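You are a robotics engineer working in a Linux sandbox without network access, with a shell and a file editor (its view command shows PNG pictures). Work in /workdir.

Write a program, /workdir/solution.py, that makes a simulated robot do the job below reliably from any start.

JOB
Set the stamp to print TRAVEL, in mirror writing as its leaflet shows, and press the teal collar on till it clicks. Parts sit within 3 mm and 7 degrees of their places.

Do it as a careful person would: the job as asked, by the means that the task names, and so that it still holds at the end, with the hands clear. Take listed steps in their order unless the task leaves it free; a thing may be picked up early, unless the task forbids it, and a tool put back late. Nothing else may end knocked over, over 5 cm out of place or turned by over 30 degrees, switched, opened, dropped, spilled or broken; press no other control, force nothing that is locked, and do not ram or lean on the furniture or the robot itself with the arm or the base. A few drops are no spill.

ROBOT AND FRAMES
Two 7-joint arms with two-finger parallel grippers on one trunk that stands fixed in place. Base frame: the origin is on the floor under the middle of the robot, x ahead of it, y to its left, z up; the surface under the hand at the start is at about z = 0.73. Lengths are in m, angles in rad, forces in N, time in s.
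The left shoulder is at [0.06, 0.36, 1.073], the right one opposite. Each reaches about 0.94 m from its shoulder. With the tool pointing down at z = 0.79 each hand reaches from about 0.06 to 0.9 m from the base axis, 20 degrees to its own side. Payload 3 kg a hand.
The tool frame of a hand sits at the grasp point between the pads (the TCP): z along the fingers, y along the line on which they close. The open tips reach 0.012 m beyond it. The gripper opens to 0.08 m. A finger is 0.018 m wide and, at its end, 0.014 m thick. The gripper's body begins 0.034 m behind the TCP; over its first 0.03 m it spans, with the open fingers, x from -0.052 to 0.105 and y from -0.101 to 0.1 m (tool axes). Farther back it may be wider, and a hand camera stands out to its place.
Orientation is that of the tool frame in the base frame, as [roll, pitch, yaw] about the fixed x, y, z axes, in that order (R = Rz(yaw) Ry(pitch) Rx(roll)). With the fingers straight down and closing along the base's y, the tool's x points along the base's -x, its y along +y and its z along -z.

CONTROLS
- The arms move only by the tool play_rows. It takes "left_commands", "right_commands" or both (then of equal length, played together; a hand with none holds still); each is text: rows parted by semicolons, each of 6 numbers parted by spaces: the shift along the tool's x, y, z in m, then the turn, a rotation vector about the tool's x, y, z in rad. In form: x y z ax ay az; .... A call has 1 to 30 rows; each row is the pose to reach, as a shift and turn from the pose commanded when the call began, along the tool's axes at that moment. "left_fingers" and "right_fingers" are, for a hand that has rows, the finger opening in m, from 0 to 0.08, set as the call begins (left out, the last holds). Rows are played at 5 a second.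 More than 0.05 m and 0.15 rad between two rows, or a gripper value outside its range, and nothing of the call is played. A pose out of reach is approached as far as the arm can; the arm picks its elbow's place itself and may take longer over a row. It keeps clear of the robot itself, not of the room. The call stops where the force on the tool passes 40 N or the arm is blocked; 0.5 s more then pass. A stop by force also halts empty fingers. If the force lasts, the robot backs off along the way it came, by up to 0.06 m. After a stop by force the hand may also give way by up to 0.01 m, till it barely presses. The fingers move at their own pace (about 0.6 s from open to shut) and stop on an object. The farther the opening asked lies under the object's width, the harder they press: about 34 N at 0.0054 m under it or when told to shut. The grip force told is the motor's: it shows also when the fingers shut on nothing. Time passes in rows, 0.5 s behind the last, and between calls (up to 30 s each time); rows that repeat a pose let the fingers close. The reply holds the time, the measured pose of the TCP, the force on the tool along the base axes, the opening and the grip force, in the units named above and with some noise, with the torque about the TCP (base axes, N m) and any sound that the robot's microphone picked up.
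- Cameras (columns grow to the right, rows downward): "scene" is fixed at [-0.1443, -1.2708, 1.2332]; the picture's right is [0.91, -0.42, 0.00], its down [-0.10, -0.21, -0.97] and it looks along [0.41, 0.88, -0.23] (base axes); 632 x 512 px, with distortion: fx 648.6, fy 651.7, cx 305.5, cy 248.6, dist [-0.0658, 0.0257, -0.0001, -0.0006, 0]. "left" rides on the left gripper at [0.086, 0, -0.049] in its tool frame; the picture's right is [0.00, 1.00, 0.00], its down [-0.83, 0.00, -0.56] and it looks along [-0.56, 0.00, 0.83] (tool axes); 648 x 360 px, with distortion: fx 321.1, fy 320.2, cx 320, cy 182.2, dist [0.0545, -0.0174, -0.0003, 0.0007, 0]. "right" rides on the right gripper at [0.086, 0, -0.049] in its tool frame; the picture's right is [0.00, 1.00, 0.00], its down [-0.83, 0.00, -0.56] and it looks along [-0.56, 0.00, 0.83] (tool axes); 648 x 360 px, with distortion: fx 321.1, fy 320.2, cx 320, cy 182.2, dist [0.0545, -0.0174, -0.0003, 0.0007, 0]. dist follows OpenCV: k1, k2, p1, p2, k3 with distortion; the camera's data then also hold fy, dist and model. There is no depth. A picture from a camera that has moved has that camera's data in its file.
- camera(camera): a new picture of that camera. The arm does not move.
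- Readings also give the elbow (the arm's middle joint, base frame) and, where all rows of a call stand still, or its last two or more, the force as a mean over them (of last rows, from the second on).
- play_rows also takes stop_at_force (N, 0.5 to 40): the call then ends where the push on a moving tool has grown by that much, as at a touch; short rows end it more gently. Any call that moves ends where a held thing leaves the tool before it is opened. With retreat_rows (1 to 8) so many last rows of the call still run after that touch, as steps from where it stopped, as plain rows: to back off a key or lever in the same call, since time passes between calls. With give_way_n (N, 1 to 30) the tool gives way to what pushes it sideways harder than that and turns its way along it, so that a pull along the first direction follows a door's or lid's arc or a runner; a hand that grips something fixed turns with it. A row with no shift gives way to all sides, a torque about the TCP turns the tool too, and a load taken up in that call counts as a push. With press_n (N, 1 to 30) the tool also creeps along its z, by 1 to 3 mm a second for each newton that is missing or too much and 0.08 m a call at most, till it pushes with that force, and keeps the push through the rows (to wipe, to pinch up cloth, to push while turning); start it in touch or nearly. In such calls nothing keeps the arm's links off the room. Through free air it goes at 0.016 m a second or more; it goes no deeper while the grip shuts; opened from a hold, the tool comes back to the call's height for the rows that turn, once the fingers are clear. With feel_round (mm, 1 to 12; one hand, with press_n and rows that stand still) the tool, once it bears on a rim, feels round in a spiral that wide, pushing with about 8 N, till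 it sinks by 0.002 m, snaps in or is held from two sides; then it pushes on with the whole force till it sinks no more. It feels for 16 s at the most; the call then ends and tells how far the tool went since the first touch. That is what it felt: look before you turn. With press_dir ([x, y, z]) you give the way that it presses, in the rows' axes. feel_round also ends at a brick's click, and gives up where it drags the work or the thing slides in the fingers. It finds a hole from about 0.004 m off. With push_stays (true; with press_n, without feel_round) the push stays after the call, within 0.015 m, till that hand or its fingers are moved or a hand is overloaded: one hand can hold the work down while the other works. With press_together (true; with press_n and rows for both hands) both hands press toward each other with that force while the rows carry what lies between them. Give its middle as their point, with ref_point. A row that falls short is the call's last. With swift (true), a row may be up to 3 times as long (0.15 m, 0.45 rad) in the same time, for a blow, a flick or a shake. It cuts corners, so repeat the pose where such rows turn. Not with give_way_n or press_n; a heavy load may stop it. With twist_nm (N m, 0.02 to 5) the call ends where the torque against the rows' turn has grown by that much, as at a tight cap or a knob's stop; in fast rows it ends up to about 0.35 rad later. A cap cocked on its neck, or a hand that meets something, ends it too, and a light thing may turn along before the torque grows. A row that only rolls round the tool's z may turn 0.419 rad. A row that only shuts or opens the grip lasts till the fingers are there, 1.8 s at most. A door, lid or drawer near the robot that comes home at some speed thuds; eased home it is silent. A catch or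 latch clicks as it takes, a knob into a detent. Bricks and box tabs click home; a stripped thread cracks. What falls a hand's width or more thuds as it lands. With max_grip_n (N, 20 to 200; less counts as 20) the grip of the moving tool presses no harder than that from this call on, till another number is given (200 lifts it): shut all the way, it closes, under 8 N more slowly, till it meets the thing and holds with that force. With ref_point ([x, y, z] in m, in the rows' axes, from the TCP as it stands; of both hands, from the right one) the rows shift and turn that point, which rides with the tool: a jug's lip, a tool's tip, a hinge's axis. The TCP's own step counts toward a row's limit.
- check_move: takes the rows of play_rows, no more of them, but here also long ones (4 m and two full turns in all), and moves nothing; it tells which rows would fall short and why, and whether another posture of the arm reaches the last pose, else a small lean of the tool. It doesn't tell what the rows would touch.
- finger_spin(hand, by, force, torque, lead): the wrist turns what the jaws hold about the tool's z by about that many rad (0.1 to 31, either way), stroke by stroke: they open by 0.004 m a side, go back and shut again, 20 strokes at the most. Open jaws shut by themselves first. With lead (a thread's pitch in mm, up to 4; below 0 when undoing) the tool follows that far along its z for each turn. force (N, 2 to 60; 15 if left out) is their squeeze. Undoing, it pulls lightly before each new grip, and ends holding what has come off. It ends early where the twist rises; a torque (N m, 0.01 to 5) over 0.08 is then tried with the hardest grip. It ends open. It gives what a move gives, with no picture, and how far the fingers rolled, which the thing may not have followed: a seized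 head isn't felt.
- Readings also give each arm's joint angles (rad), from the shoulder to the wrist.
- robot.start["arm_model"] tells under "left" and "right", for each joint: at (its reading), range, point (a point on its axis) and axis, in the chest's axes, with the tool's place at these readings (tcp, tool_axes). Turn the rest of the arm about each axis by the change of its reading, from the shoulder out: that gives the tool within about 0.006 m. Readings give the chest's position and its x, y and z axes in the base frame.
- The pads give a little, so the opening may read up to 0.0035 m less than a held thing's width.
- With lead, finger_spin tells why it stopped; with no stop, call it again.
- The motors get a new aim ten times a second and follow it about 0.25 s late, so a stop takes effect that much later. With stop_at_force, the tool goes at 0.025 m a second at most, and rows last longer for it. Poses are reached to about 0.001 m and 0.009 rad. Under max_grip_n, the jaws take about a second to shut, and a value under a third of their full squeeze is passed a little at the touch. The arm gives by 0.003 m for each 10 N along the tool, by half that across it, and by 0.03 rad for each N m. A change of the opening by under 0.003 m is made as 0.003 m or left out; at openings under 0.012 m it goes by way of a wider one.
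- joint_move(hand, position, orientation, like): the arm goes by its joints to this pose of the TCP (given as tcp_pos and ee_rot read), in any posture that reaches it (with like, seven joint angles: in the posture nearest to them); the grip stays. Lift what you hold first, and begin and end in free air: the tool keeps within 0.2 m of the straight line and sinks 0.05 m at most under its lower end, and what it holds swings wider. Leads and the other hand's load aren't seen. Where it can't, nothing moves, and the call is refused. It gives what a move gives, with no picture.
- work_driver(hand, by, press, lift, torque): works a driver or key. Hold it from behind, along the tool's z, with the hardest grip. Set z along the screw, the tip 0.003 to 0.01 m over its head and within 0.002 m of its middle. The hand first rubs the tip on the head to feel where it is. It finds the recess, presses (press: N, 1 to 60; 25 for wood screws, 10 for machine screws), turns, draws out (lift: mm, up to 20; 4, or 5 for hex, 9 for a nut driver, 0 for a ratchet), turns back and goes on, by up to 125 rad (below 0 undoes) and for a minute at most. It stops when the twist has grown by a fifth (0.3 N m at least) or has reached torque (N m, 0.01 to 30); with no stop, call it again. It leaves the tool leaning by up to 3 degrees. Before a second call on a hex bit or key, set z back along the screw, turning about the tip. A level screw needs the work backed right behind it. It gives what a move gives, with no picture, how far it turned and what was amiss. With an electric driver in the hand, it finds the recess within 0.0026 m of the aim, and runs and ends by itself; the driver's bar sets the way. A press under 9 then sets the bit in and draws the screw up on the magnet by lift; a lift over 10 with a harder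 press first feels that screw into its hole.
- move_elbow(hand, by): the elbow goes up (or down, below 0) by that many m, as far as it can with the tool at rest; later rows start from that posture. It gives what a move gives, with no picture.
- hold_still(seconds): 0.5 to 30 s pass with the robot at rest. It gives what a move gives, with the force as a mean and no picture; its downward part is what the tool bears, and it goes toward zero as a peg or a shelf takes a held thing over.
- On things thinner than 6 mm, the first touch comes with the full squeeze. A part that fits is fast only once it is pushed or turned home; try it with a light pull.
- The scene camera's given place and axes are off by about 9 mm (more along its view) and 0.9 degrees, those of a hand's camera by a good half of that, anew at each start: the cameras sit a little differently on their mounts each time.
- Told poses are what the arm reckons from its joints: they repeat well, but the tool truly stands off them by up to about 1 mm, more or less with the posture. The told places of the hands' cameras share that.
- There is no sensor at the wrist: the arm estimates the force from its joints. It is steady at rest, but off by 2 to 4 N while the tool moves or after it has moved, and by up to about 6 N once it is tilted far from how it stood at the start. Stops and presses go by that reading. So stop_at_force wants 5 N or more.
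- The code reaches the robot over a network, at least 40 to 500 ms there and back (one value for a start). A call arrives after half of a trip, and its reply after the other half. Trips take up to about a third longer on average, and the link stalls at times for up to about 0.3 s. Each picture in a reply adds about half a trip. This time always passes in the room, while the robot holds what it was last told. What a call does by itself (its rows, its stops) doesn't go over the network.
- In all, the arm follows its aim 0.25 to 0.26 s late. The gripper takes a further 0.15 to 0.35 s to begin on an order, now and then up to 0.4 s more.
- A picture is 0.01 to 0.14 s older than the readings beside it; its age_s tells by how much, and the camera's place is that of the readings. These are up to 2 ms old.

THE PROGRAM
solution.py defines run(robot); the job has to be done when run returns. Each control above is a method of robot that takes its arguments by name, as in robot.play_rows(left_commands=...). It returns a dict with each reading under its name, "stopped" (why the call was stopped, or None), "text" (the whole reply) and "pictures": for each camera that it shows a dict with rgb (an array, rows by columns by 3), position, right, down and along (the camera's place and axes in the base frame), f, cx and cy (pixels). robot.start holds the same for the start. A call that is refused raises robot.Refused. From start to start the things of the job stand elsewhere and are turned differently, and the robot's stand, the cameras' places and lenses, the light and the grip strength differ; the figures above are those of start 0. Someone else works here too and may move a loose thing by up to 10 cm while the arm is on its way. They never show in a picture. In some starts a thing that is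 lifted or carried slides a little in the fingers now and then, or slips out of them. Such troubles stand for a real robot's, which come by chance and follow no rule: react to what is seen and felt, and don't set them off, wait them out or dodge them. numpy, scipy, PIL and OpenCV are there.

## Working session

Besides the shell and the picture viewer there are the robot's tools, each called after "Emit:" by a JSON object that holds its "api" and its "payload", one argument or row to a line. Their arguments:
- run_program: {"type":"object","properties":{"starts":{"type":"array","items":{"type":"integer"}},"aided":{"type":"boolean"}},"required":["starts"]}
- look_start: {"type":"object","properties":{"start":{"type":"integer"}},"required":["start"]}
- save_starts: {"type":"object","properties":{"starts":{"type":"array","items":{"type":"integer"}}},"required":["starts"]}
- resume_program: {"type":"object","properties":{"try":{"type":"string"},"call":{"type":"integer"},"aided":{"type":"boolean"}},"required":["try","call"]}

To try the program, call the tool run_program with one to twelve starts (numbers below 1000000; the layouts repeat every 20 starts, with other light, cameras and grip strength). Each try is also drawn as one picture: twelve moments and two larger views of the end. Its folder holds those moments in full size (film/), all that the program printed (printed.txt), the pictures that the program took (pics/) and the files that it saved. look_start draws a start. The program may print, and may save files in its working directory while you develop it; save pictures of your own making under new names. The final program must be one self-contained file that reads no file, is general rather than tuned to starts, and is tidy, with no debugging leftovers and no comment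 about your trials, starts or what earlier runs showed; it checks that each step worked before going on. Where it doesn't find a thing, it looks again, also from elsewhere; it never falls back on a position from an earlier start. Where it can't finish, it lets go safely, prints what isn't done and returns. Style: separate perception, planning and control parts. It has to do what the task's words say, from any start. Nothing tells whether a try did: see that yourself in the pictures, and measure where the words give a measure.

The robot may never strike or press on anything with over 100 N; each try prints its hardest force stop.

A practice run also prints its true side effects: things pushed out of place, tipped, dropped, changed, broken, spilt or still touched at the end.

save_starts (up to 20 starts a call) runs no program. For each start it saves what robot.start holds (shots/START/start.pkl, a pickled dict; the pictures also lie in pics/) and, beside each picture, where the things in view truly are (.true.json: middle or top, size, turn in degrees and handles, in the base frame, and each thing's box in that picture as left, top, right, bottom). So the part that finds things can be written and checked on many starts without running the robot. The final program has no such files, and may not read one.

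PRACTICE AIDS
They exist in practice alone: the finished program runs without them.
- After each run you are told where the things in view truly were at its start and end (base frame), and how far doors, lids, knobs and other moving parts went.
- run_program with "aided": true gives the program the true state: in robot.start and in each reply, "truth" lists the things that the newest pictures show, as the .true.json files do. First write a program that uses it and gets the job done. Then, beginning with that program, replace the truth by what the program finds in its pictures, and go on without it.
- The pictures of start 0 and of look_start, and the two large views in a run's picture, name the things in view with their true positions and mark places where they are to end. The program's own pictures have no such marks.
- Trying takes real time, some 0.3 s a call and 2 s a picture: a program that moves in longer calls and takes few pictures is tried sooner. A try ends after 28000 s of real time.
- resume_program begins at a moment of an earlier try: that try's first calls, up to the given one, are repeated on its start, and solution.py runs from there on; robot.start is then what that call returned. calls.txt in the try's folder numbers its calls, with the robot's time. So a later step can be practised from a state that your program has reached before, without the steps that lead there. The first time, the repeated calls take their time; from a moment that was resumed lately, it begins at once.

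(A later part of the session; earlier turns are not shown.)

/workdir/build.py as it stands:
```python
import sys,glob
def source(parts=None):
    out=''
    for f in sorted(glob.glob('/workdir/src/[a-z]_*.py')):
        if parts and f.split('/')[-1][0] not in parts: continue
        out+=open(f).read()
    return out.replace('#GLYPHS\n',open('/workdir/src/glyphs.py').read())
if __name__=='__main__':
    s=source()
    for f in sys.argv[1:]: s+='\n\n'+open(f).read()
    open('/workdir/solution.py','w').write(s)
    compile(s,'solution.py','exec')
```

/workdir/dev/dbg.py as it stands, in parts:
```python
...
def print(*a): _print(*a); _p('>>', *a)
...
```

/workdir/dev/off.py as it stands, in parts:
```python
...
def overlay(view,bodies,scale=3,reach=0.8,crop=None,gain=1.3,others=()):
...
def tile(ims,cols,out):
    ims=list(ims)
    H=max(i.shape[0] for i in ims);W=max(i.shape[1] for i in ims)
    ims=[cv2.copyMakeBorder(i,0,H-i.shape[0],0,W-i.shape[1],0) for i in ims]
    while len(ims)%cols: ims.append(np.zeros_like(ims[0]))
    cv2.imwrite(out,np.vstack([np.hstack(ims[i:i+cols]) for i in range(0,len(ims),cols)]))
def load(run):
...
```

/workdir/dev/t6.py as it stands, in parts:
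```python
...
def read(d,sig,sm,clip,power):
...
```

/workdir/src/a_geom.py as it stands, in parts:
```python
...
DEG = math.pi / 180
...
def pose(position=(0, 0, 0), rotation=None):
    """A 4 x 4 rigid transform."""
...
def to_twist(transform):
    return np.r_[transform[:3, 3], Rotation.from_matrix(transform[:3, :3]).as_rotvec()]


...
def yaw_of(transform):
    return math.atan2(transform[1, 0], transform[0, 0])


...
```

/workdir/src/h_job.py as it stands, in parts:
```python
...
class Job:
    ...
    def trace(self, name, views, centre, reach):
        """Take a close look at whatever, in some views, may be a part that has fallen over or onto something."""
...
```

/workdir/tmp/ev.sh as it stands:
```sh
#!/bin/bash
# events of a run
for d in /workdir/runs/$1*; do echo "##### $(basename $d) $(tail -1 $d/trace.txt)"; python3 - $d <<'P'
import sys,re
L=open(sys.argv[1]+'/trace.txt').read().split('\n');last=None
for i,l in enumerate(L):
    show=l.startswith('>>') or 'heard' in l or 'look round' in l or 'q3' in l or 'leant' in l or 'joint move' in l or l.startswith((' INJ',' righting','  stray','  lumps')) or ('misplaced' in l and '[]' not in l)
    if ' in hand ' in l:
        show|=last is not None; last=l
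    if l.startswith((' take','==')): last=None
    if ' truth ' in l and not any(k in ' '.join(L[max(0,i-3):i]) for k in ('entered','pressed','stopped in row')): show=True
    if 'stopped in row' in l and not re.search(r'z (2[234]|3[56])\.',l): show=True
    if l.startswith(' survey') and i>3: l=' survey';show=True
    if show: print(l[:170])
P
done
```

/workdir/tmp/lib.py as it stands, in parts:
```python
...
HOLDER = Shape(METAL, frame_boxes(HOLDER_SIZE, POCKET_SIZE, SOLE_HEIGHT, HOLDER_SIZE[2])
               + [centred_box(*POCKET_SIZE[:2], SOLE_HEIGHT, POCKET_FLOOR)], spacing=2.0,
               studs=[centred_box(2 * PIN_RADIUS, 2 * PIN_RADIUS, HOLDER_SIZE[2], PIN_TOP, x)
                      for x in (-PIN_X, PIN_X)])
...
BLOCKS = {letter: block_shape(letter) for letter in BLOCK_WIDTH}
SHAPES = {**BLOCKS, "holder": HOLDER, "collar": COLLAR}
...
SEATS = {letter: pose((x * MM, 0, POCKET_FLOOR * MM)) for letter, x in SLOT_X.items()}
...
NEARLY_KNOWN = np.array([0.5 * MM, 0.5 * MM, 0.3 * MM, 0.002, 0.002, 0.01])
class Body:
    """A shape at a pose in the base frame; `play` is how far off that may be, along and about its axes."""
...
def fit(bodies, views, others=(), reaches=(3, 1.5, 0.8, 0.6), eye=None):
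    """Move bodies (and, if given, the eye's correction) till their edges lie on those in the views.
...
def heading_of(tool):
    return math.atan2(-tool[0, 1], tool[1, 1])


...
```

```bash
cd /workdir && python3 - <<'E'
import sys; sys.path.insert(0,'/workdir/dev')
from off import *
V,B,leaf,eyes,L=load('/workdir/runs/019_start146')
ims=[]
for i in range(12,16):
    V[i].eye.correction=L[16][6]
    ims.append(overlay(V[i],[],scale=3,crop=(B['holder'].middle,960,640),gain=1.2))
tile(ims,2,'/workdir/tmp/a.png')
E
ls start0/pics; bash tmp/ev.sh 019
```

```text
000_left.json
000_left.png
000_right.json
000_right.png
000_scene.json
000_scene.png
##### 019_start140 cpu 40
   #203 t 467 z 34.0 F [-2.6, 0.1, 17.0] w 0.0451  ['heard: snap']
>> The stamp is set to TRAVEL and its collar has clicked.
##### 019_start141 cpu 41
     #41 t 131 truth T ([0.436, 0.115, 0.744], 171.0, 0)
     #42 t 134 truth T ([0.411, 0.099, 0.744], 170.0, 0)
>> Again, as the fingers did not find the T.
 look round T
     #200 t 452 in hand L [-1.4 -0.1 12.2] tilt 1
   #203 t 460 z 38.5 F [0.3, -0.8, -1.6] w 0.0211 stopped in row 10 (right hand): the force on the tool changed by as much as 
   #231 t 501 z 34.3 F [-0.2, -2.9, 12.9] w 0.0449  ['heard: snap']
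>> The stamp is set to TRAVEL and its collar has clicked.
##### 019_start142 cpu 43
     #40 t 124 truth T ([0.697, 0.343, 0.744], 170.0, 1)
     #76 t 193 truth R ([0.338, 0.115, 0.744], 0.0, 0)
     #77 t 195 truth R ([0.324, 0.113, 0.744], 1.0, 0)
>> Again, as the fingers did not find the R.
 look round R
   #114 t 262 z 42.3 F [2.0, 2.1, -0.5] w 0.0213 stopped in row 7 (left hand): the force on the tool changed by as much as w 
     #128 t 285 truth A ([0.619, 0.102, 0.744], -72.0, 0)
   #233 t 456 z 33.3 F [-3.4, 0.4, 9.6] w 0.045  ['heard: snap']
>> The stamp is set to TRAVEL and its collar has clicked.
##### 019_start143 cpu 100
     #39 t 125 truth T ([0.419, 0.1, 0.744], -95.0, 0)
     #40 t 125 truth T ([0.407, 0.097, 0.744], -94.0, 0)
>> Again, as the T does not stand as it seemed to.
     #41 t 127 truth T ([0.403, 0.096, 0.744], -94.0, 0)
>> Again, as the T does not stand as it seemed to.
   #91 t 206 z 74.9 F [0.9, -1.6, 0.9] w 0.0 stopped in row 11 (right hand): the held thing left the tool; the commanded 
>> Again, as the R slipped out of the fingers.
 look round R
  lumps #101 p27 [[654.0, -248.0, 742.0]]
  lumps #111 p31 [[654.0, -248.0, 742.0]]
  stray R mid [ 654. -248.  738.] up [ 1. -0.  0.] low -0.1
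 righting side -1 axis 1 lean 26 -> -46 z 18 cost 5.2 to R mid [ 628. -242.  745.] up [0.31 0.   0.95] low 0.0
     #114 t 276 truth R ([0.65, -0.248, 0.738], -119.0, 90)
     #115 t 277 in hand R [-7.1 -0.1 14.7] tilt 90
     #116 t 284 in hand R [-6.9 -0.5 14.7] tilt 67
     #117 t 288 in hand R [-28.8 -22.4  63.1] tilt 90
   #117 t 288 z 74.4 F [-0.5, 1.7, 2.3] w 0.0 stopped in row 22 (right hand): the held thing left the tool; the commanded 
>> Again, as the R slipped out of the fingers.
 look round R
  lumps #127 p35 [[494.0, -233.0, 743.0], [294.0, -156.0, 755.0], [283.0, -34.0, 745.0], [284.0, -451.0, 742.0]]
  lumps #136 p39 [[494.0, -234.0, 742.0]]
  stray R mid [ 494. -234.  738.] up [1.   0.01 0.02] low -0.5
 righting side -1 axis 1 lean 26 -> -46 z 18 cost 1.1 to R mid [ 520. -255.  745.] up [ 0.29 -0.    0.96] low 0.0
     #141 t 364 truth R ([0.493, -0.234, 0.738], -163.0, 90)
     #142 t 365 in hand R [-2.6 -0.6 11.9] tilt 90
     #143 t 369 in hand R [-3.3 -0.4 11.6] tilt 18
   #145 t 374 z 25.7 F [-0.1, 2.5, 4.2] w 0.0214 stopped in row 9 (right hand): the force on the tool changed by as much as  
 look round R
     q3 [-0.003, -2.168] [-0.0161, 0.334, 1.389] [0.1279, -0.334, 1.391]
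     q3 [-0.003, -2.168] [-0.0161, 0.334, 1.389] [0.1919, -0.399, 1.369]
   #164 t 421 z 75.1 F [1.2, -1.0, 0.5] w 0.0 stopped in row 12 (right hand): the held thing left the tool; the commanded 
>> Again, as the R slipped out of the fingers.
 look round R
 look round holder
 look round holder
     #201 t 518 in hand R [-1.9 -0.  12.9] tilt 1
 look round holder
>> Again, as the holder is not to be seen.
   #219 t 573 z 27.3 F [-1.0, -0.4, 1.8] w 0.0211 stopped in row 8 (right hand): the force on the tool changed by as much as  
 look round holder
     #239 t 623 in hand R [-1.9  0.1 16. ] tilt 0
   #246 t 635 z 42.1 F [-1.1, -0.5, 1.4] w 0.0211 stopped in row 10 (right hand): the force on the tool changed by as much as 
   #327 t 788 z 74.7 F [-0.5, 1.0, -0.3] w 0.0 stopped in row 15 (left hand): the held thing left the tool; the commanded  
>> Again, as the L slipped out of the fingers.
 look round L
  lumps #338 p90 [[512.0, 86.0, 743.0]]
  lumps #347 p94 [[512.0, 87.0, 741.0]]
  stray L mid [511.  86. 737.] up [ 1.   -0.    0.02] low -1.0
 righting side 1 axis 1 lean 26 -> -46 z 22 cost 1.7 to L mid [524.  88. 744.] up [ 0.29 -0.    0.96] low 0.0
     #350 t 859 truth L ([0.511, 0.086, 0.738], 111.0, 90)
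     #351 t 861 in hand L [ 0.6  0.  16.4] tilt 90
     #352 t 867 in hand L [ 1.2  0.8 16.3] tilt 54
     #353 t 870 in hand L [-19.9  -5.3  59.4] tilt 0
   #353 t 870 z 75.7 F [-0.4, 0.5, -0.8] w 0.0 stopped in row 10 (left hand): the held thing left the tool; the commanded  
>> Again, as the L slipped out of the fingers.
 look round L
   #406 t 959 z 34.3 F [-3.9, 4.6, 15.0] w 0.0449  ['heard: snap']
>> The stamp is set to TRAVEL and its collar has clicked.
##### 019_start144 cpu 41
     #173 t 346 in hand L [-2.9  0.6 12.4] tilt 1
   #183 t 356 z 38.8 F [-3.0, -2.7, 2.2] w 0.021 stopped in row 9 (left hand): the force on the tool changed by as much as w 
   #220 t 408 z 33.9 F [-3.5, 0.3, 11.8] w 0.045  ['heard: snap']
>> The stamp is set to TRAVEL and its collar has clicked.
##### 019_start145 cpu 38
>> Again, as the T has slid in the fingers.
   #62 t 175 z 31.5 F [1.3, -0.2, 1.0] w 0.021 stopped in row 2 (left hand): the force on the tool changed by as much as w 
   #221 t 428 z 33.8 F [-5.6, 1.1, 12.9] w 0.045  ['heard: snap']
>> The stamp is set to TRAVEL and its collar has clicked.
##### 019_start146 cpu 42
   #54 t 156 z 41.6 F [1.2, 1.0, -0.1] w 0.0213 stopped in row 10 (right hand): the force on the tool changed by as much as 
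   #109 t 273 z 41.7 F [0.9, 1.5, -2.1] w 0.0213 stopped in row 8 (left hand): the force on the tool changed by as much as w 
   #179 t 406 z 42.2 F [0.2, 0.0, -0.1] w 0.0213 stopped in row 9 (right hand): the force on the tool changed by as much as  
   #240 t 474 z 34.8 F [-4.4, -7.2, 24.4] w 0.0451  ['heard: snap']
>> The stamp is set to TRAVEL and its collar has clicked.
##### 019_start147 cpu 38
     #43 t 151 truth R ([0.369, 0.111, 0.744], -16.0, 0)
>> Again, as the R does not stand as it seemed to.
   #195 t 427 z 34.4 F [-4.0, 1.8, 15.1] w 0.0448  ['heard: snap']
>> The stamp is set to TRAVEL and its collar has clicked.
##### 019_start148 cpu 41
>> Again, as the T has slid in the fingers.
   #64 t 178 z 30.0 F [-0.7, 0.5, -0.1] w 0.021 stopped in row 5 (left hand): the force on the tool changed by as much as w 
   #141 t 288 z 40.9 F [0.0, -1.7, 1.0] w 0.0213 stopped in row 7 (left hand): the force on the tool changed by as much as w 
   #205 t 392 z 42.3 F [0.3, 0.5, -0.2] w 0.0213 stopped in row 8 (left hand): the force on the tool changed by as much as w 
   #234 t 432 z 33.7 F [-2.6, -1.0, 12.0] w 0.0448  ['heard: snap']
>> The stamp is set to TRAVEL and its collar has clicked.
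##### 019_start149 cpu 42
   #226 t 490 z 34.1 F [-2.7, 3.8, 11.1] w 0.045  ['heard: snap']
>> The stamp is set to TRAVEL and its collar has clicked.
```

View /workdir/tmp/a.png

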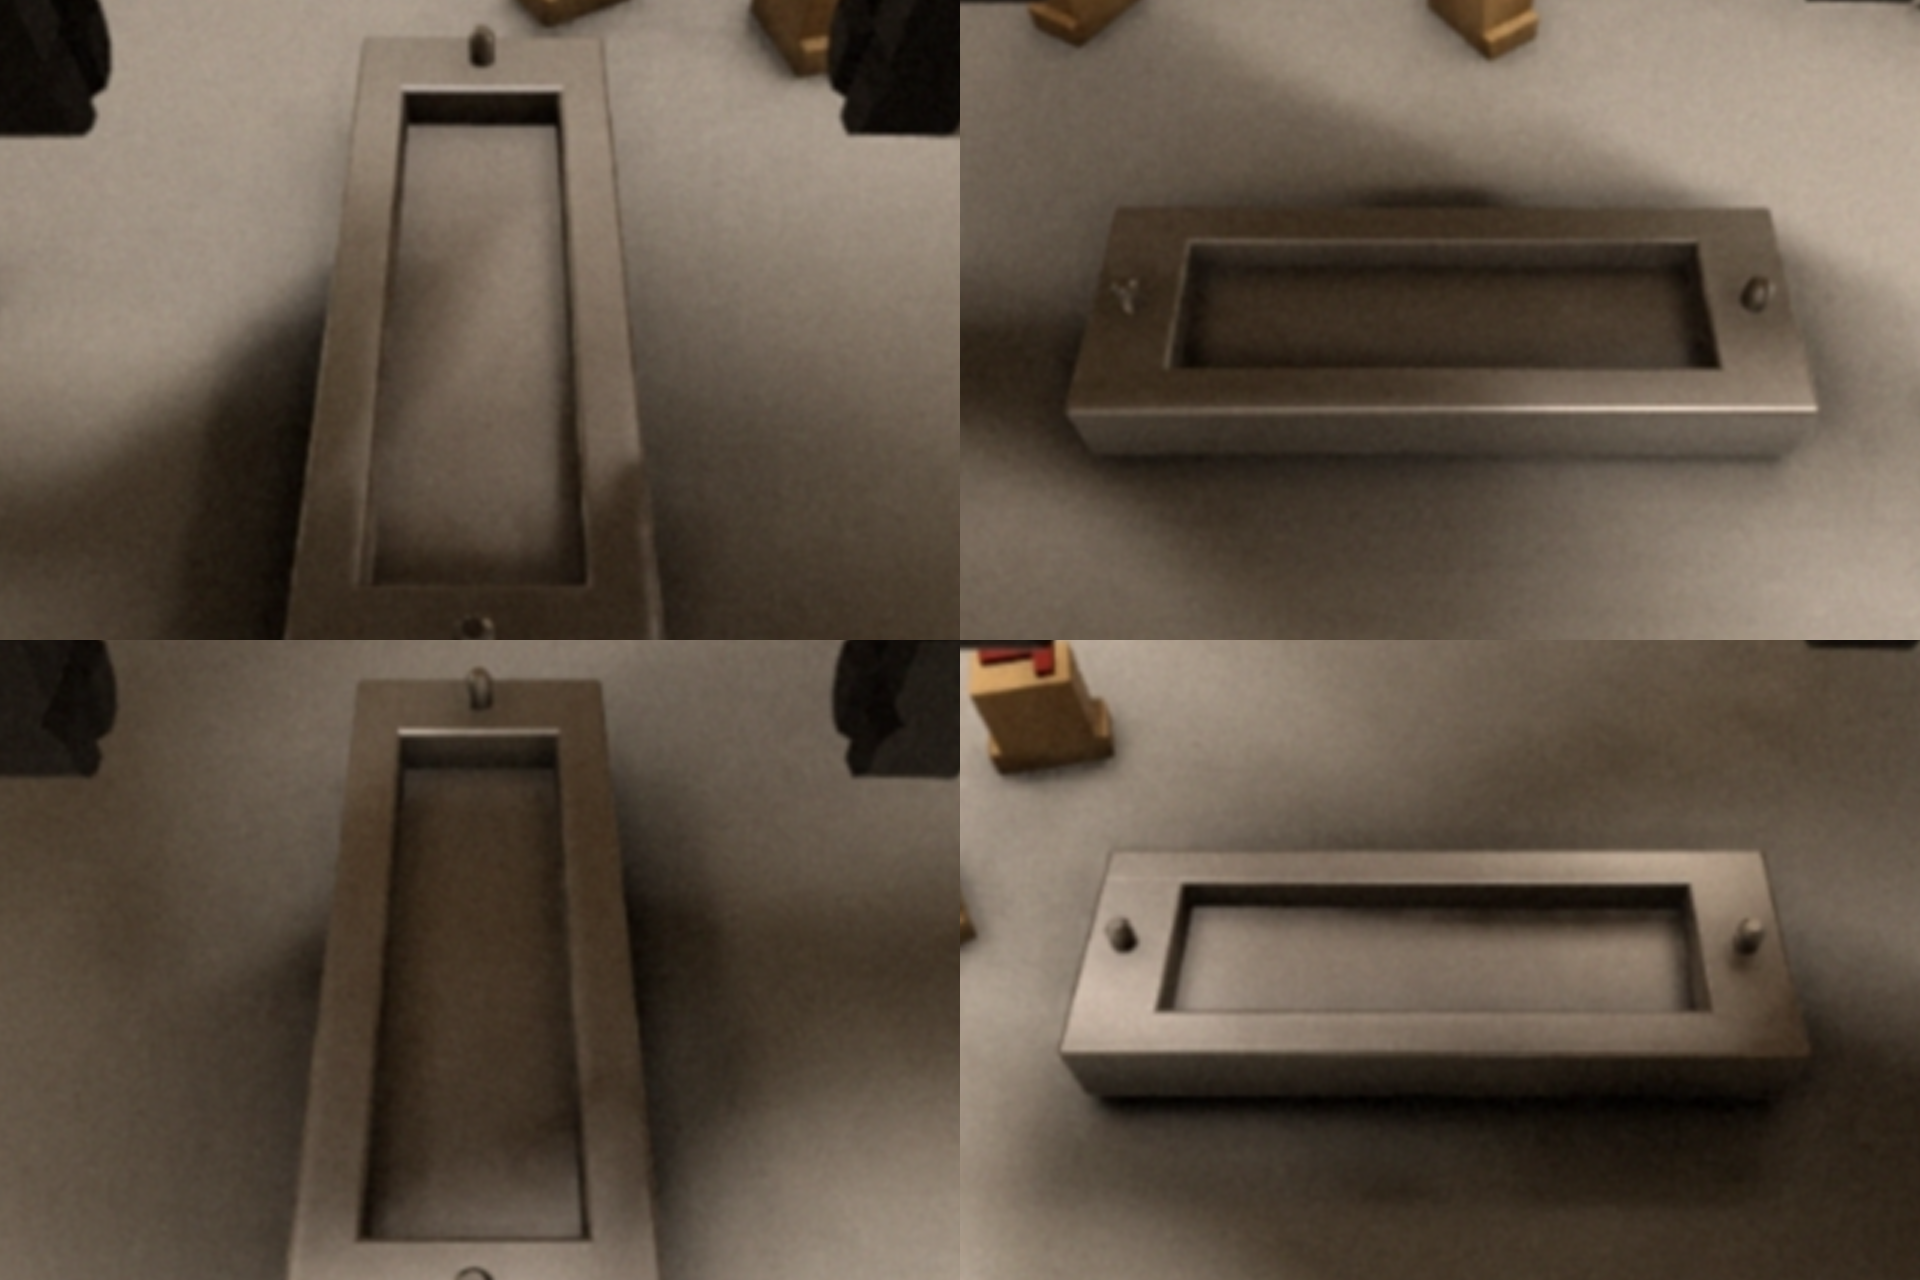

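```bash
cd /workdir && grep -B12 -A14 "slid in" runs/019_start145/trace.txt | cut -c1-200; echo ------; grep -B8 -A3 "slid in" runs/019_start148/trace.txt | cut -c1-200; echo -----; sed -n '/#164 t/,/#246 t/p' runs/019_start143/trace.txt | cut -c1-200
```

```text
    fit #52 p17 m 0.54 holder 0.85 0.63 n485 [ 0.6  0.  -0.1 -0.4  1.8  0.6]
    fit #52 p17 m 0.60 holder 0.90 0.67 n474 [ 0.   0.1 -0.2  0.3  0.1 -0.1]
    fit #52 p17 m 0.92 holder 0.93 0.99 n452 [ 0.   0.   0.   0.1  1.  -2. ]
    fit #52 p17 m 0.88 holder 0.95 0.93 n474 [-0.  -0.1 -0.2 -1.6 -0.   2.6]
  eye [-2.56  0.67 -1.51  4.65  9.76  0.7 ]
== T #52 t 154
 take left T (0.6350 0.2418 0.0 yaw -165.0) heading 180 cost 0.0
    fit #54 p18 m 0.87 T 0.92 0.95 n185 [-0.6 -0.1  0.1 -0.1 -0.2 -1.4]
  width 0.0213
     #58 t 169 in hand T [ 1.6 -0.1 17.1] tilt 1
    fit #59 p19 m 0.82 holder 0.82 1.00 n290 [-0.1 -0.  -0.2  0.1  0.4 -1.8]
    fit #59 p19 m 0.00 T 0.14 0.00 n132 [-0.5 -0.2 -2.8  1.9 41.2 -0.7]
>> Again, as the T has slid in the fingers.
 put down (0.4992 0.0840 0.0 yaw 147.8)
   #62 t 175 z 31.5 F [1.3, -0.2, 1.0] w 0.021 stopped in row 2 (left hand): the force on the tool changed by as much as w 
     #63 t 176 truth T ([0.498, 0.085, 0.744], 148.0, 0)
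== T #65 t 178
 take left T (0.4981 0.0843 0.0 yaw 150.0) heading 180 cost 0.0
    fit #67 p21 m 0.93 T 0.93 1.00 n181 [ -0.   -0.    0.   -0.3   0.1 -49.8]
  width 0.0215
     #73 t 190 in hand T [ 2.4 -0.3  9.8] tilt 1
    fit #74 p22 m 0.68 holder 0.78 0.86 n288 [ 0.3 -0.2 -0.3  0.4  0.4  1.3]
    fit #74 p22 m 0.96 T 0.99 0.98 n83 [ 0.4 -0.1  0.6 -2.2 -0.4 -0.8]
  entered [40.01 -0.04 23.47  0.6  -2.    4.27]
  entered [39.56  0.19 12.27  0.6  -2.    4.27]
     #81 t 203 truth T ([0.398, 0.077, 0.756], 117.0, 0)
    fit #84 p23 m 0.80 holder 0.83 0.96 n412 [ 0.5  0.2 -0.2  0.3  0.9 -0.9] | T 0.98
------
  eye [2.7  1.48 6.65 3.67 9.39 9.12]
== T #52 t 148
 take left T (0.6739 0.3108 0.0 yaw 5.0) heading 180 cost 0.0
    fit #55 p18 m 0.91 T 0.94 0.97 n177 [-0.1 -0.1 -0.1 -0.1  0.1  0.8]
  width 0.0213
     #60 t 171 in hand T [ 2.2 -0.  15.9] tilt 0
    fit #61 p19 m 0.83 holder 0.83 1.00 n284 [-0.  -0.2  0.1  0.2 -0.1  0.2]
    fit #61 p19 m 0.99 T 0.99 1.00 n137 [-0.9  0.2 -6.5 -3.4 -7.6 -0.4]
>> Again, as the T has slid in the fingers.
 put down (0.5284 0.2232 0.0 yaw 163.7)
   #64 t 178 z 30.0 F [-0.7, 0.5, -0.1] w 0.021 stopped in row 5 (left hand): the force on the tool changed by as much as w 
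     #65 t 179 truth T ([0.527, 0.223, 0.744], 163.0, 0)
-----
     #164 t 421 in hand R [ -1.1 -11.2  61.1] tilt 0
   #164 t 421 z 75.1 F [1.2, -1.0, 0.5] w 0.0 stopped in row 12 (right hand): the held thing left the tool; the commanded 
>> Again, as the R slipped out of the fingers.
     #165 t 422 truth R ([0.526, -0.245, 0.744], -7.0, 0)
 look round R
== R #173 t 442
 take right R (0.5263 -0.2442 0.0 yaw -5.0) heading -0 cost 0.0
    fit #176 p49 m 0.73 R 0.87 0.84 n175 [  0.2   0.3  -0.   -0.   -0.2 -42. ]
  width 0.0214
     #182 t 466 in hand R [-2.2 -0.2 10.8] tilt 0
    fit #184 p50 m 0.36 holder 0.66 0.55 n298 [-0.4  0.2 -0.1 -0.  -0.3  7.5] | T 0.00
 look round holder
    fit #195 p55 m 0.36 holder 0.67 0.53 n302 [-0.3  0.1 -0.1 -0.1 -0.4  6.5] | T 0.00
 look round holder
     #201 t 518 in hand R [-1.9 -0.  12.9] tilt 1
    fit #206 p60 m 0.36 holder 0.68 0.53 n302 [-0.7  0.2 -0.2  0.  -0.7  6.9] | T 0.00
 look round holder
>> Again, as the holder is not to be seen.
 put down (0.5756 0.0390 0.0 yaw 37.7)
   #219 t 573 z 27.3 F [-1.0, -0.4, 1.8] w 0.0211 stopped in row 8 (right hand): the force on the tool changed by as much as  
     #220 t 574 truth R ([0.576, 0.039, 0.744], 38.0, 0)
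 look round holder
== R #230 t 594
 take right R (0.5766 0.0391 0.0 yaw 40.0) heading -0 cost 0.0
    fit #233 p70 m 0.92 R 0.94 0.99 n178 [ -0.5   0.1   0.1   0.2   0.1 -30.6]
  width 0.0214
     #237 t 621 in hand R [-1.7  0.2 12.4] tilt 0
    fit #238 p71 m 0.74 holder 0.74 1.00 n302 [ 0.4 -0.2  0.   0.1  0.7  1.8] | T 0.00
    fit #238 p71 m 0.61 R 0.83 0.73 n106 [ 0.2 -0.2 -2.5  1.6 25.4  0.6]
     #239 t 623 in hand R [-1.9  0.1 16. ] tilt 0
  entered [23.38 -0.13 23.81 -0.59 -7.    0.26]
   #246 t 635 z 42.1 F [-1.1, -0.5, 1.4] w 0.0211 stopped in row 10 (right hand): the force on the tool changed by as much as 
```

```bash
cd /workdir && python3 - <<'E'
import sys; sys.path.insert(0,'/workdir/dev')
from off import *
V,B,leaf,eyes,L=load('/workdir/runs/019_start143')
ims=[]
for i in (50,71):
    V[i].eye.correction=L[i][6]
    H=Body('holder',HOLDER,L[i][8],NEARLY_KNOWN); held=Body('R',BLOCKS['R'],L[i][2]@L[i][7][1]); T=Body('T',BLOCKS['T'],H.pose@SEATS['T'],NEARLY_KNOWN)
    print(to_twist(L[i][6])*1000, H.pose[:3,3],yaw_of(H.pose)/DEG, heading_of(L[i][2])/DEG)
    a=fit([H,T],[V[i]],[held]); print(a[0].share,a[0].ends,H.pose[:3,3],yaw_of(H.pose)/DEG)
    ims.append(overlay(V[i],[H,T],scale=3,crop=(H.middle,960,1080),gain=1.5,others=[held]))
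tile(ims,2,'/workdir/tmp/a.png')
E
grep -n "holder" runs/019_start143/trace.txt | head -20 | cut -c1-150
```

```text
[ 4.9   0.47 -3.96 -8.83 -5.09 -1.1 ] [ 0.51 -0.04  0.73] 156.3879364360497 156.50891290432673
0.6577181208053692 0.5517241379310345 [ 0.51 -0.04  0.73] 156.81508028695205
[ 4.9   0.47 -3.96 -8.83 -5.09 -1.1 ] [ 0.51 -0.04  0.73] 156.56050159596728 156.62313945397193
0.7417218543046358 1.0 [ 0.51 -0.03  0.73] 156.66551880603816
1: survey L(0.5348 0.1040 0.0 yaw 35.0) T(0.4679 0.1143 0.0 yaw -100.0) A(0.5497 -0.1187 0.0 yaw -45.0) V(0.3282 -0.3089 0.0 yaw 85.0) S(0.5516 0.2153
4:    fit #32 p12 m 0.71 holder 0.84 0.85 n463 [-0.5 -0.2 -0.5  0.2 -2.9 -4.7]
5:    fit #34 p13 m 0.69 holder 0.81 0.85 n474 [ 0.2 -0.2 -0.5 -0.4 -0.3  3.1]
6:    fit #36 p14 m 0.55 holder 0.71 0.76 n457 [-0.4  0.1 -0.3 -0.   0.   1.6]
7:    fit #38 p15 m 0.72 holder 0.88 0.83 n456 [ 0.2 -0.  -0.5 -1.7  0.4 -3.2]
8:    fit #38 p15 m 0.70 holder 0.82 0.85 n1846 [ 0.  -0.  -0.1 -2.2 -2.6  1.3]
9:    fit #38 p15 m 0.77 holder 0.86 0.90 n461 [-0.   0.1 -0.   0.2 -2.  -2.3]
10:    fit #38 p15 m 0.72 holder 0.82 0.88 n474 [ 0.1 -0.  -0.1 -0.7 -0.4  0.6]
11:    fit #38 p15 m 0.58 holder 0.74 0.77 n456 [-0.3 -0.   0.2  0.  -1.2  2.7]
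12:    fit #38 p15 m 0.80 holder 0.91 0.88 n456 [ 0.7  0.2 -0.6 -1.6  1.2 -0.3]
36:    fit #61 p21 m 0.69 holder 0.82 0.84 n276 [-0.7 -0.1  0.3  0.2 -0.9 -0.8]
41:    fit #84 p22 m 0.69 holder 0.79 0.79 n407 [ 0.  -0.1  0.   0.1 -1.8 -0.2] | T 0.96
96:    fit #184 p50 m 0.36 holder 0.66 0.55 n298 [-0.4  0.2 -0.1 -0.  -0.3  7.5] | T 0.00
97: look round holder
98:    fit #195 p55 m 0.36 holder 0.67 0.53 n302 [-0.3  0.1 -0.1 -0.1 -0.4  6.5] | T 0.00
99: look round holder
101:    fit #206 p60 m 0.36 holder 0.68 0.53 n302 [-0.7  0.2 -0.2  0.  -0.7  6.9] | T 0.00
102: look round holder
103:>> Again, as the holder is not to be seen.
107: look round holder
```

View /workdir/tmp/a.png

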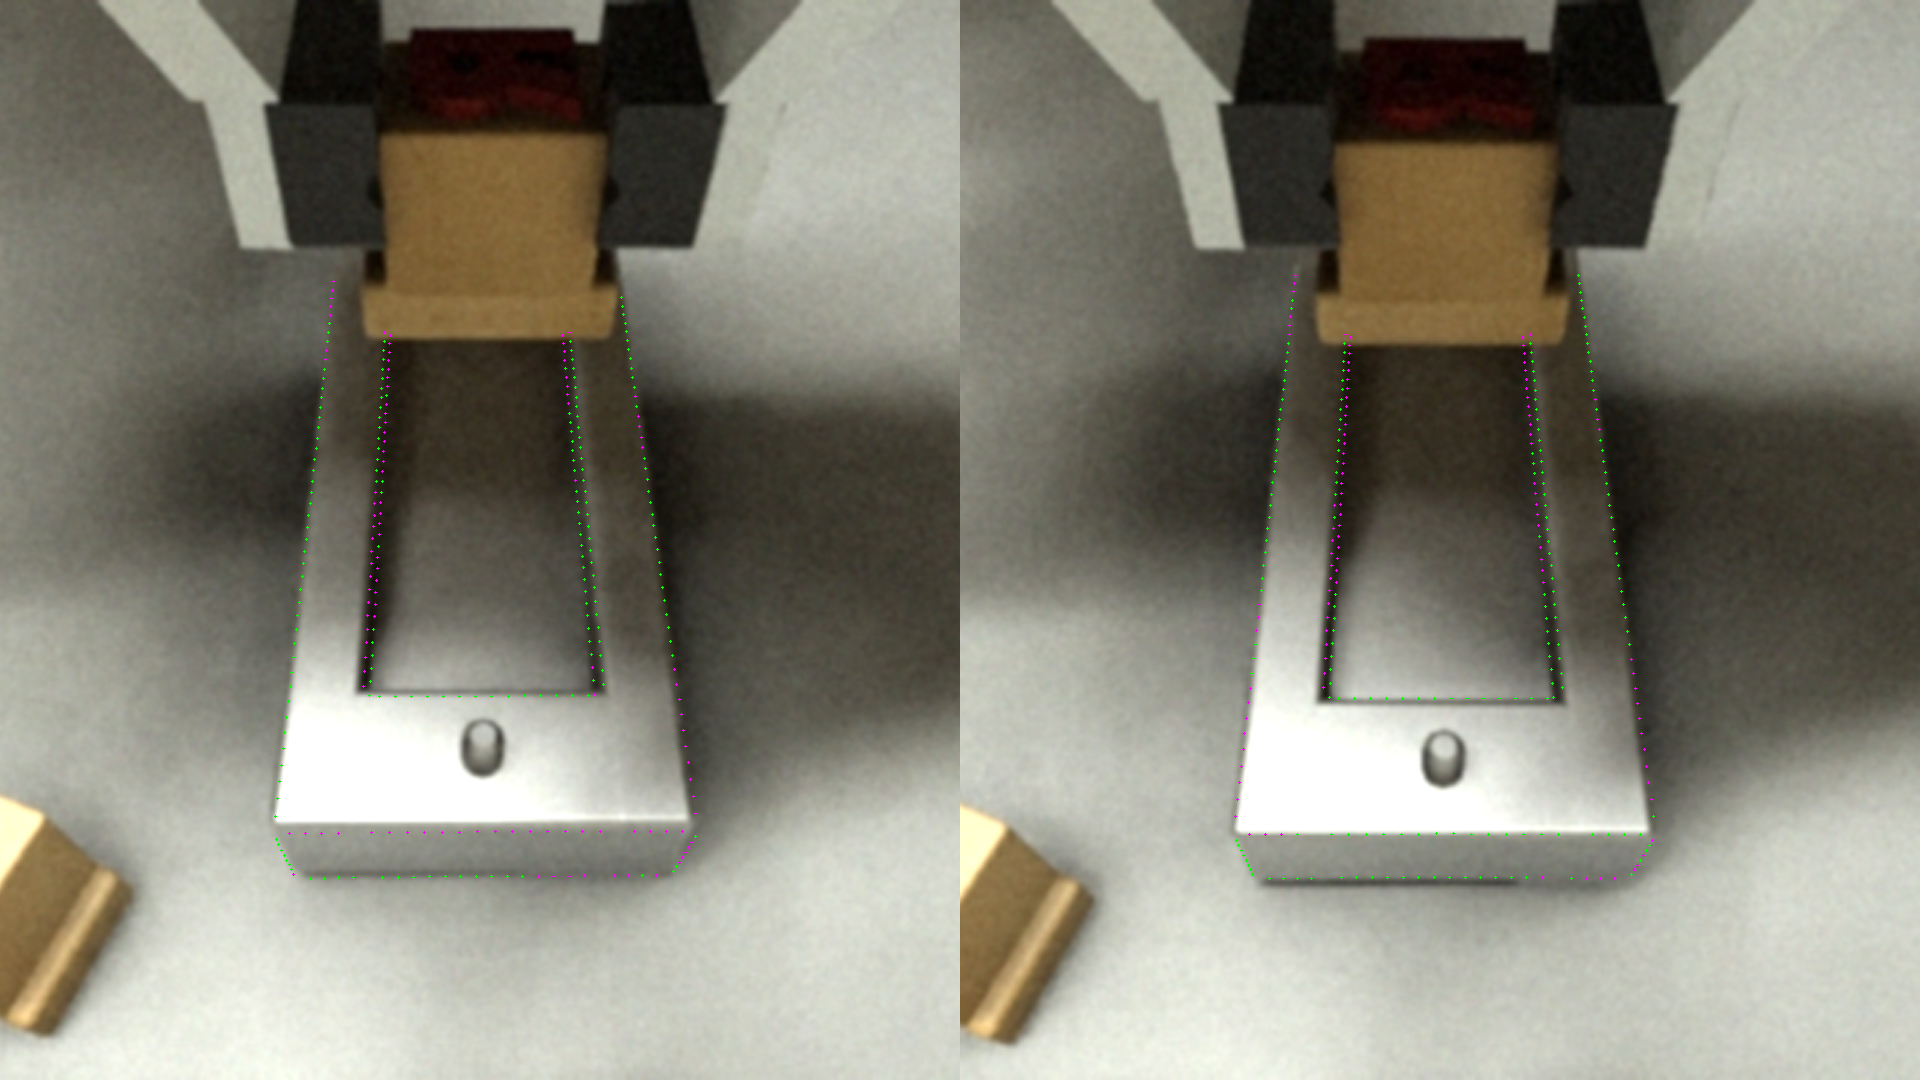

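```bash
cd /workdir && python3 - <<'E'
import glob,re,collections
import numpy as np
S=collections.defaultdict(list)
for f in sorted(glob.glob('runs/01[2-9]*/trace.txt')):
    if '017' in f: continue
    L=open(f).read().split('\n')
    for i,l in enumerate(L):
        m=re.match(r'    fit #(\d+) (p\d+) m ([\d.]+) (\w+) ([\d.]+) ([\d.]+) n(\d+)',l)
        if m and m[4]=='holder': S['holder'].append((float(m[3]),f[5:17],m[2],l[4:150]))
v=np.array([s[0] for s in S['holder']]); print(len(v),np.histogram(v,np.arange(0,1.05,.05))[0])
for s in sorted(S['holder'])[:45]: print(s[1],s[3])
E
```

```text
844 [  3   0   0   2   0   3   0   4   4  15  28  67  69 131 126 135 130  48
  43  36]
016_start132 fit #38 p13 m 0.00 holder 0.04 0.01 n462 [-0.   0.2 -0.  -0.   0.   1.4]
016_start136 fit #32 p12 m 0.00 holder 0.02 0.03 n466 [-0.1 -0.4  0.   0.1 -0.1 -5.4]
012_start138 fit #31 p12 m 0.03 holder 0.22 0.14 n455 [ 0.1 -0.3 -0.1 -0.1  0.5  9.9]
016_start136 fit #49 p18 m 0.17 holder 0.52 0.33 n457 [ 0.3  0.2 -0.2  0.3 -0.1 56.7]
016_start136 fit #222 p61 m 0.19 holder 0.73 0.43 n295 [ 0.2  0.2  0.1 -0.1 -0.1 10.4] | T 0.00 | R 0.00
016_start136 fit #49 p18 m 0.28 holder 0.55 0.50 n397 [ -2.3  -0.2  -0.4   0.1   0.  -33.1]
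016_start132 fit #55 p19 m 0.30 holder 0.70 0.43 n471 [ -1.1  -0.4  -0.   -0.7   0.2 -15.3]
016_start132 fit #55 p19 m 0.30 holder 0.73 0.41 n434 [ 0.4 -0.5 -0.1 -0.7  0.2 35.9]
019_start143 fit #184 p50 m 0.36 holder 0.66 0.55 n298 [-0.4  0.2 -0.1 -0.  -0.3  7.5] | T 0.00
019_start143 fit #195 p55 m 0.36 holder 0.67 0.53 n302 [-0.3  0.1 -0.1 -0.1 -0.4  6.5] | T 0.00
019_start143 fit #206 p60 m 0.36 holder 0.68 0.53 n302 [-0.7  0.2 -0.2  0.  -0.7  6.9] | T 0.00
016_start137 fit #163 p41 m 0.38 holder 0.86 0.78 n271 [ 0.   0.   0.3 -0.1  0.5 -2.1] | T 0.00 | R 0.00 | A 0.00
015_start130 fit #487 p133 m 0.42 holder 0.82 0.66 n276 [-0.9 -0.2  0.2  0.1 -0.1 -4.9] | T 0.00 | R 0.00 | A 0.00 | V 0.95
019_start147 fit #111 p27 m 0.43 holder 0.67 0.55 n200 [-0.   0.1 -0.4 -0.2  0.2 -2. ] | T 0.98 | R 0.95 | A 0.00
016_start136 fit #250 p69 m 0.44 holder 0.83 0.93 n272 [ 0.4 -0.2  0.2  0.1  0.6  2.6] | T 0.00 | R 0.00 | A 0.00
019_start148 fit #52 p17 m 0.44 holder 0.85 0.51 n484 [ 0.3  0.  -0.  -0.7  2.3 -1.8]
016_start133 fit #127 p38 m 0.45 holder 0.77 0.59 n277 [-0.6  0.3 -0.1 -0.6 -0.5 -8.5]
019_start146 fit #148 p33 m 0.45 holder 0.80 0.91 n206 [-1.6  0.  -0.   0.1 -0.4  3.9] | T 0.60 | R 0.86 | A 0.00 | V 0.00
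019_start147 fit #130 p30 m 0.45 holder 0.64 0.48 n247 [ 0.3 -0.2 -0.1  0.2 -0.1 -0.7] | T 0.00 | R 0.00 | A 0.00 | V 0.93
019_start148 fit #46 p14 m 0.45 holder 0.85 0.53 n484 [ 0.6 -0.3 -0.1 -0.7  2.2 -1.3]
014_start126 fit #61 p18 m 0.46 holder 0.71 0.75 n406 [ 0.1  0.   0.1 -0.2  0.5 -1.6] | T 0.97
016_start139 fit #215 p55 m 0.46 holder 0.80 0.98 n281 [-0.2  0.1  0.1 -0.1  0.6  1.7] | T 0.00 | R 0.00 | A 0.00
016_start136 fit #56 p21 m 0.47 holder 0.75 0.63 n453 [-0.3  0.1 -0.8  0.1  0.8  2.1]
016_start136 fit #233 p66 m 0.47 holder 0.77 0.62 n303 [-0.8  0.4 -0.1 -0.1 -0.5 11.2] | T 0.00 | R 0.00
016_start136 fit #284 p73 m 0.47 holder 0.70 0.51 n333 [-0.1 -0.6  0.2 -0.  -0.4 -4.7] | T 0.76 | R 0.92 | A 0.88 | V 0.93
016_start139 fit #140 p39 m 0.47 holder 0.70 0.67 n406 [ 0.2  1.3 -0.1 -0.5 -0.1 -8.5] | T 0.97
016_start139 fit #251 p63 m 0.47 holder 0.80 0.97 n266 [-0.1  0.1  0.1 -0.1  0.6 -2.1] | T 0.00 | R 0.00 | A 0.00 | V 0.97
015_start129 fit #447 p134 m 0.48 holder 0.84 0.91 n269 [ 0.3 -0.4 -0.   0.1  0.4  2.2] | T 0.00 | R 0.00 | A 0.00
016_start136 fit #54 p20 m 0.48 holder 0.77 0.62 n471 [-0.2 -0.3 -0.8 -0.8 -0.2  0.9]
016_start136 fit #348 p91 m 0.48 holder 0.72 0.50 n275 [-0.7  0.8 -0.1 -0.3 -0.6  7.7] | T 0.00 | R 0.00 | A 0.00 | V 0.63
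019_start146 fit #169 p36 m 0.49 holder 0.76 0.55 n242 [-0.   0.3  0.4 -0.1  0.4  1.4] | T 0.00 | R 0.00 | A 0.00 | V 0.88 | E 1.00
015_start130 fit #237 p79 m 0.50 holder 0.88 0.57 n305 [-0.3  0.1  0.   0.   0.1  1.8] | T 0.00
019_start143 fit #275 p76 m 0.50 holder 0.72 0.56 n356 [-0.5  0.2  0.3 -0.2  0.3 -4.9] | T 0.98 | R 0.98 | A 1.00
014_start121 fit #129 p30 m 0.51 holder 0.88 0.93 n280 [ 0.1 -0.1  0.2  0.4  1.   1.3] | T 0.00 | R 0.00 | A 0.00
014_start126 fit #79 p21 m 0.51 holder 0.76 0.70 n377 [ 0.2 -0.1  0.1  0.   0.5 -2.6] | T 0.95 | R 1.00
016_start139 fit #60 p18 m 0.51 holder 0.75 0.67 n403 [-0.8 -0.3 -0.   0.1 -0.5  0.1] | T 0.95
019_start141 fit #36 p14 m 0.51 holder 0.79 0.65 n474 [-0.5  0.1 -0.8 -0.8 -0.4  0.1]
019_start141 fit #87 p27 m 0.51 holder 0.79 0.62 n421 [ 0.2  0.1 -0.4  0.2  0.6 -2.7] | T 0.74
014_start123 fit #111 p25 m 0.52 holder 0.70 0.58 n381 [-0.8  0.1  0.1 -0.4 -0.7  1. ] | T 0.97 | R 1.00
014_start126 fit #36 p14 m 0.52 holder 0.71 0.73 n466 [ 0.3 -0.2 -0.7 -0.2  3.2 -1.9]
014_start127 fit #135 p29 m 0.52 holder 0.79 0.45 n258 [ 0.7 -0.4  0.   0.2  0.4  2. ] | T 0.00 | R 0.00 | A 0.00 | V 0.97
015_start129 fit #32 p12 m 0.52 holder 0.84 0.62 n485 [-0.2 -0.2 -0.5  1.6 -1.5  1.8]
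015_start130 fit #38 p13 m 0.52 holder 0.81 0.65 n455 [-0.4 -0.2 -0.4  0.1 -1.3 -0.8]
016_start133 fit #266 p73 m 0.52 holder 0.54 0.77 n379 [  0.    0.4  -0.2   0.1  -1.2 -14.7] | T 0.93 | R 0.84
016_start136 fit #42 p17 m 0.52 holder 0.68 0.75 n450 [-0.4 -0.2 -0.8  0.   1.   4. ]
```

```bash
cd /workdir && cat > tmp/v6.py <<'E'
import sys; sys.path.insert(0,'/workdir/dev')
from off import *
ims=[]
for run,i,seated in (('016_start137',41,'TRA'),('016_start136',61,'TR'),('016_start139',55,'TRA'),('019_start147',30,'TRAV')):
    V,B,leaf,eyes,L=load('/workdir/runs/'+run)
    V[i].eye.correction=L[i][6]
    H=Body('holder',HOLDER,L[i][8],NEARLY_KNOWN); n=L[i][7][0]; held=Body(n,SHAPES[n],L[i][2]@L[i][7][1]); P=[Body(k,BLOCKS[k],H.pose@SEATS[k],NEARLY_KNOWN) for k in seated]
    a=fit([H,*P],[V[i]],[held]); print([q.tally.tolist() for q in a])
    ims.append(overlay(V[i],[H,*P],scale=3,crop=(H.middle,640,1080),gain=1.5,others=[held])[100:950])
tile(ims,4,'/workdir/tmp/a.png')
E
python3 tmp/v6.py
```

```text
[[[238, 271], [43, 58], [0, 0]], [[0, 0], [0, 0], [0, 0]], [[0, 0], [0, 0], [0, 0]], [[6, 67], [1, 27], [0, 0]]]
[[[210, 295], [21, 58], [0, 0]], [[0, 0], [0, 0], [0, 0]], [[0, 33], [0, 27], [0, 0]]]
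[[[221, 281], [57, 58], [0, 0]], [[0, 0], [0, 0], [0, 0]], [[0, 0], [0, 0], [0, 0]], [[0, 45], [0, 27], [0, 0]]]
[[[173, 247], [28, 58], [0, 0]], [[0, 0], [0, 0], [0, 0]], [[0, 0], [0, 0], [0, 0]], [[6, 14], [0, 0], [0, 0]], [[71, 114], [47, 47], [26, 28]]]
```

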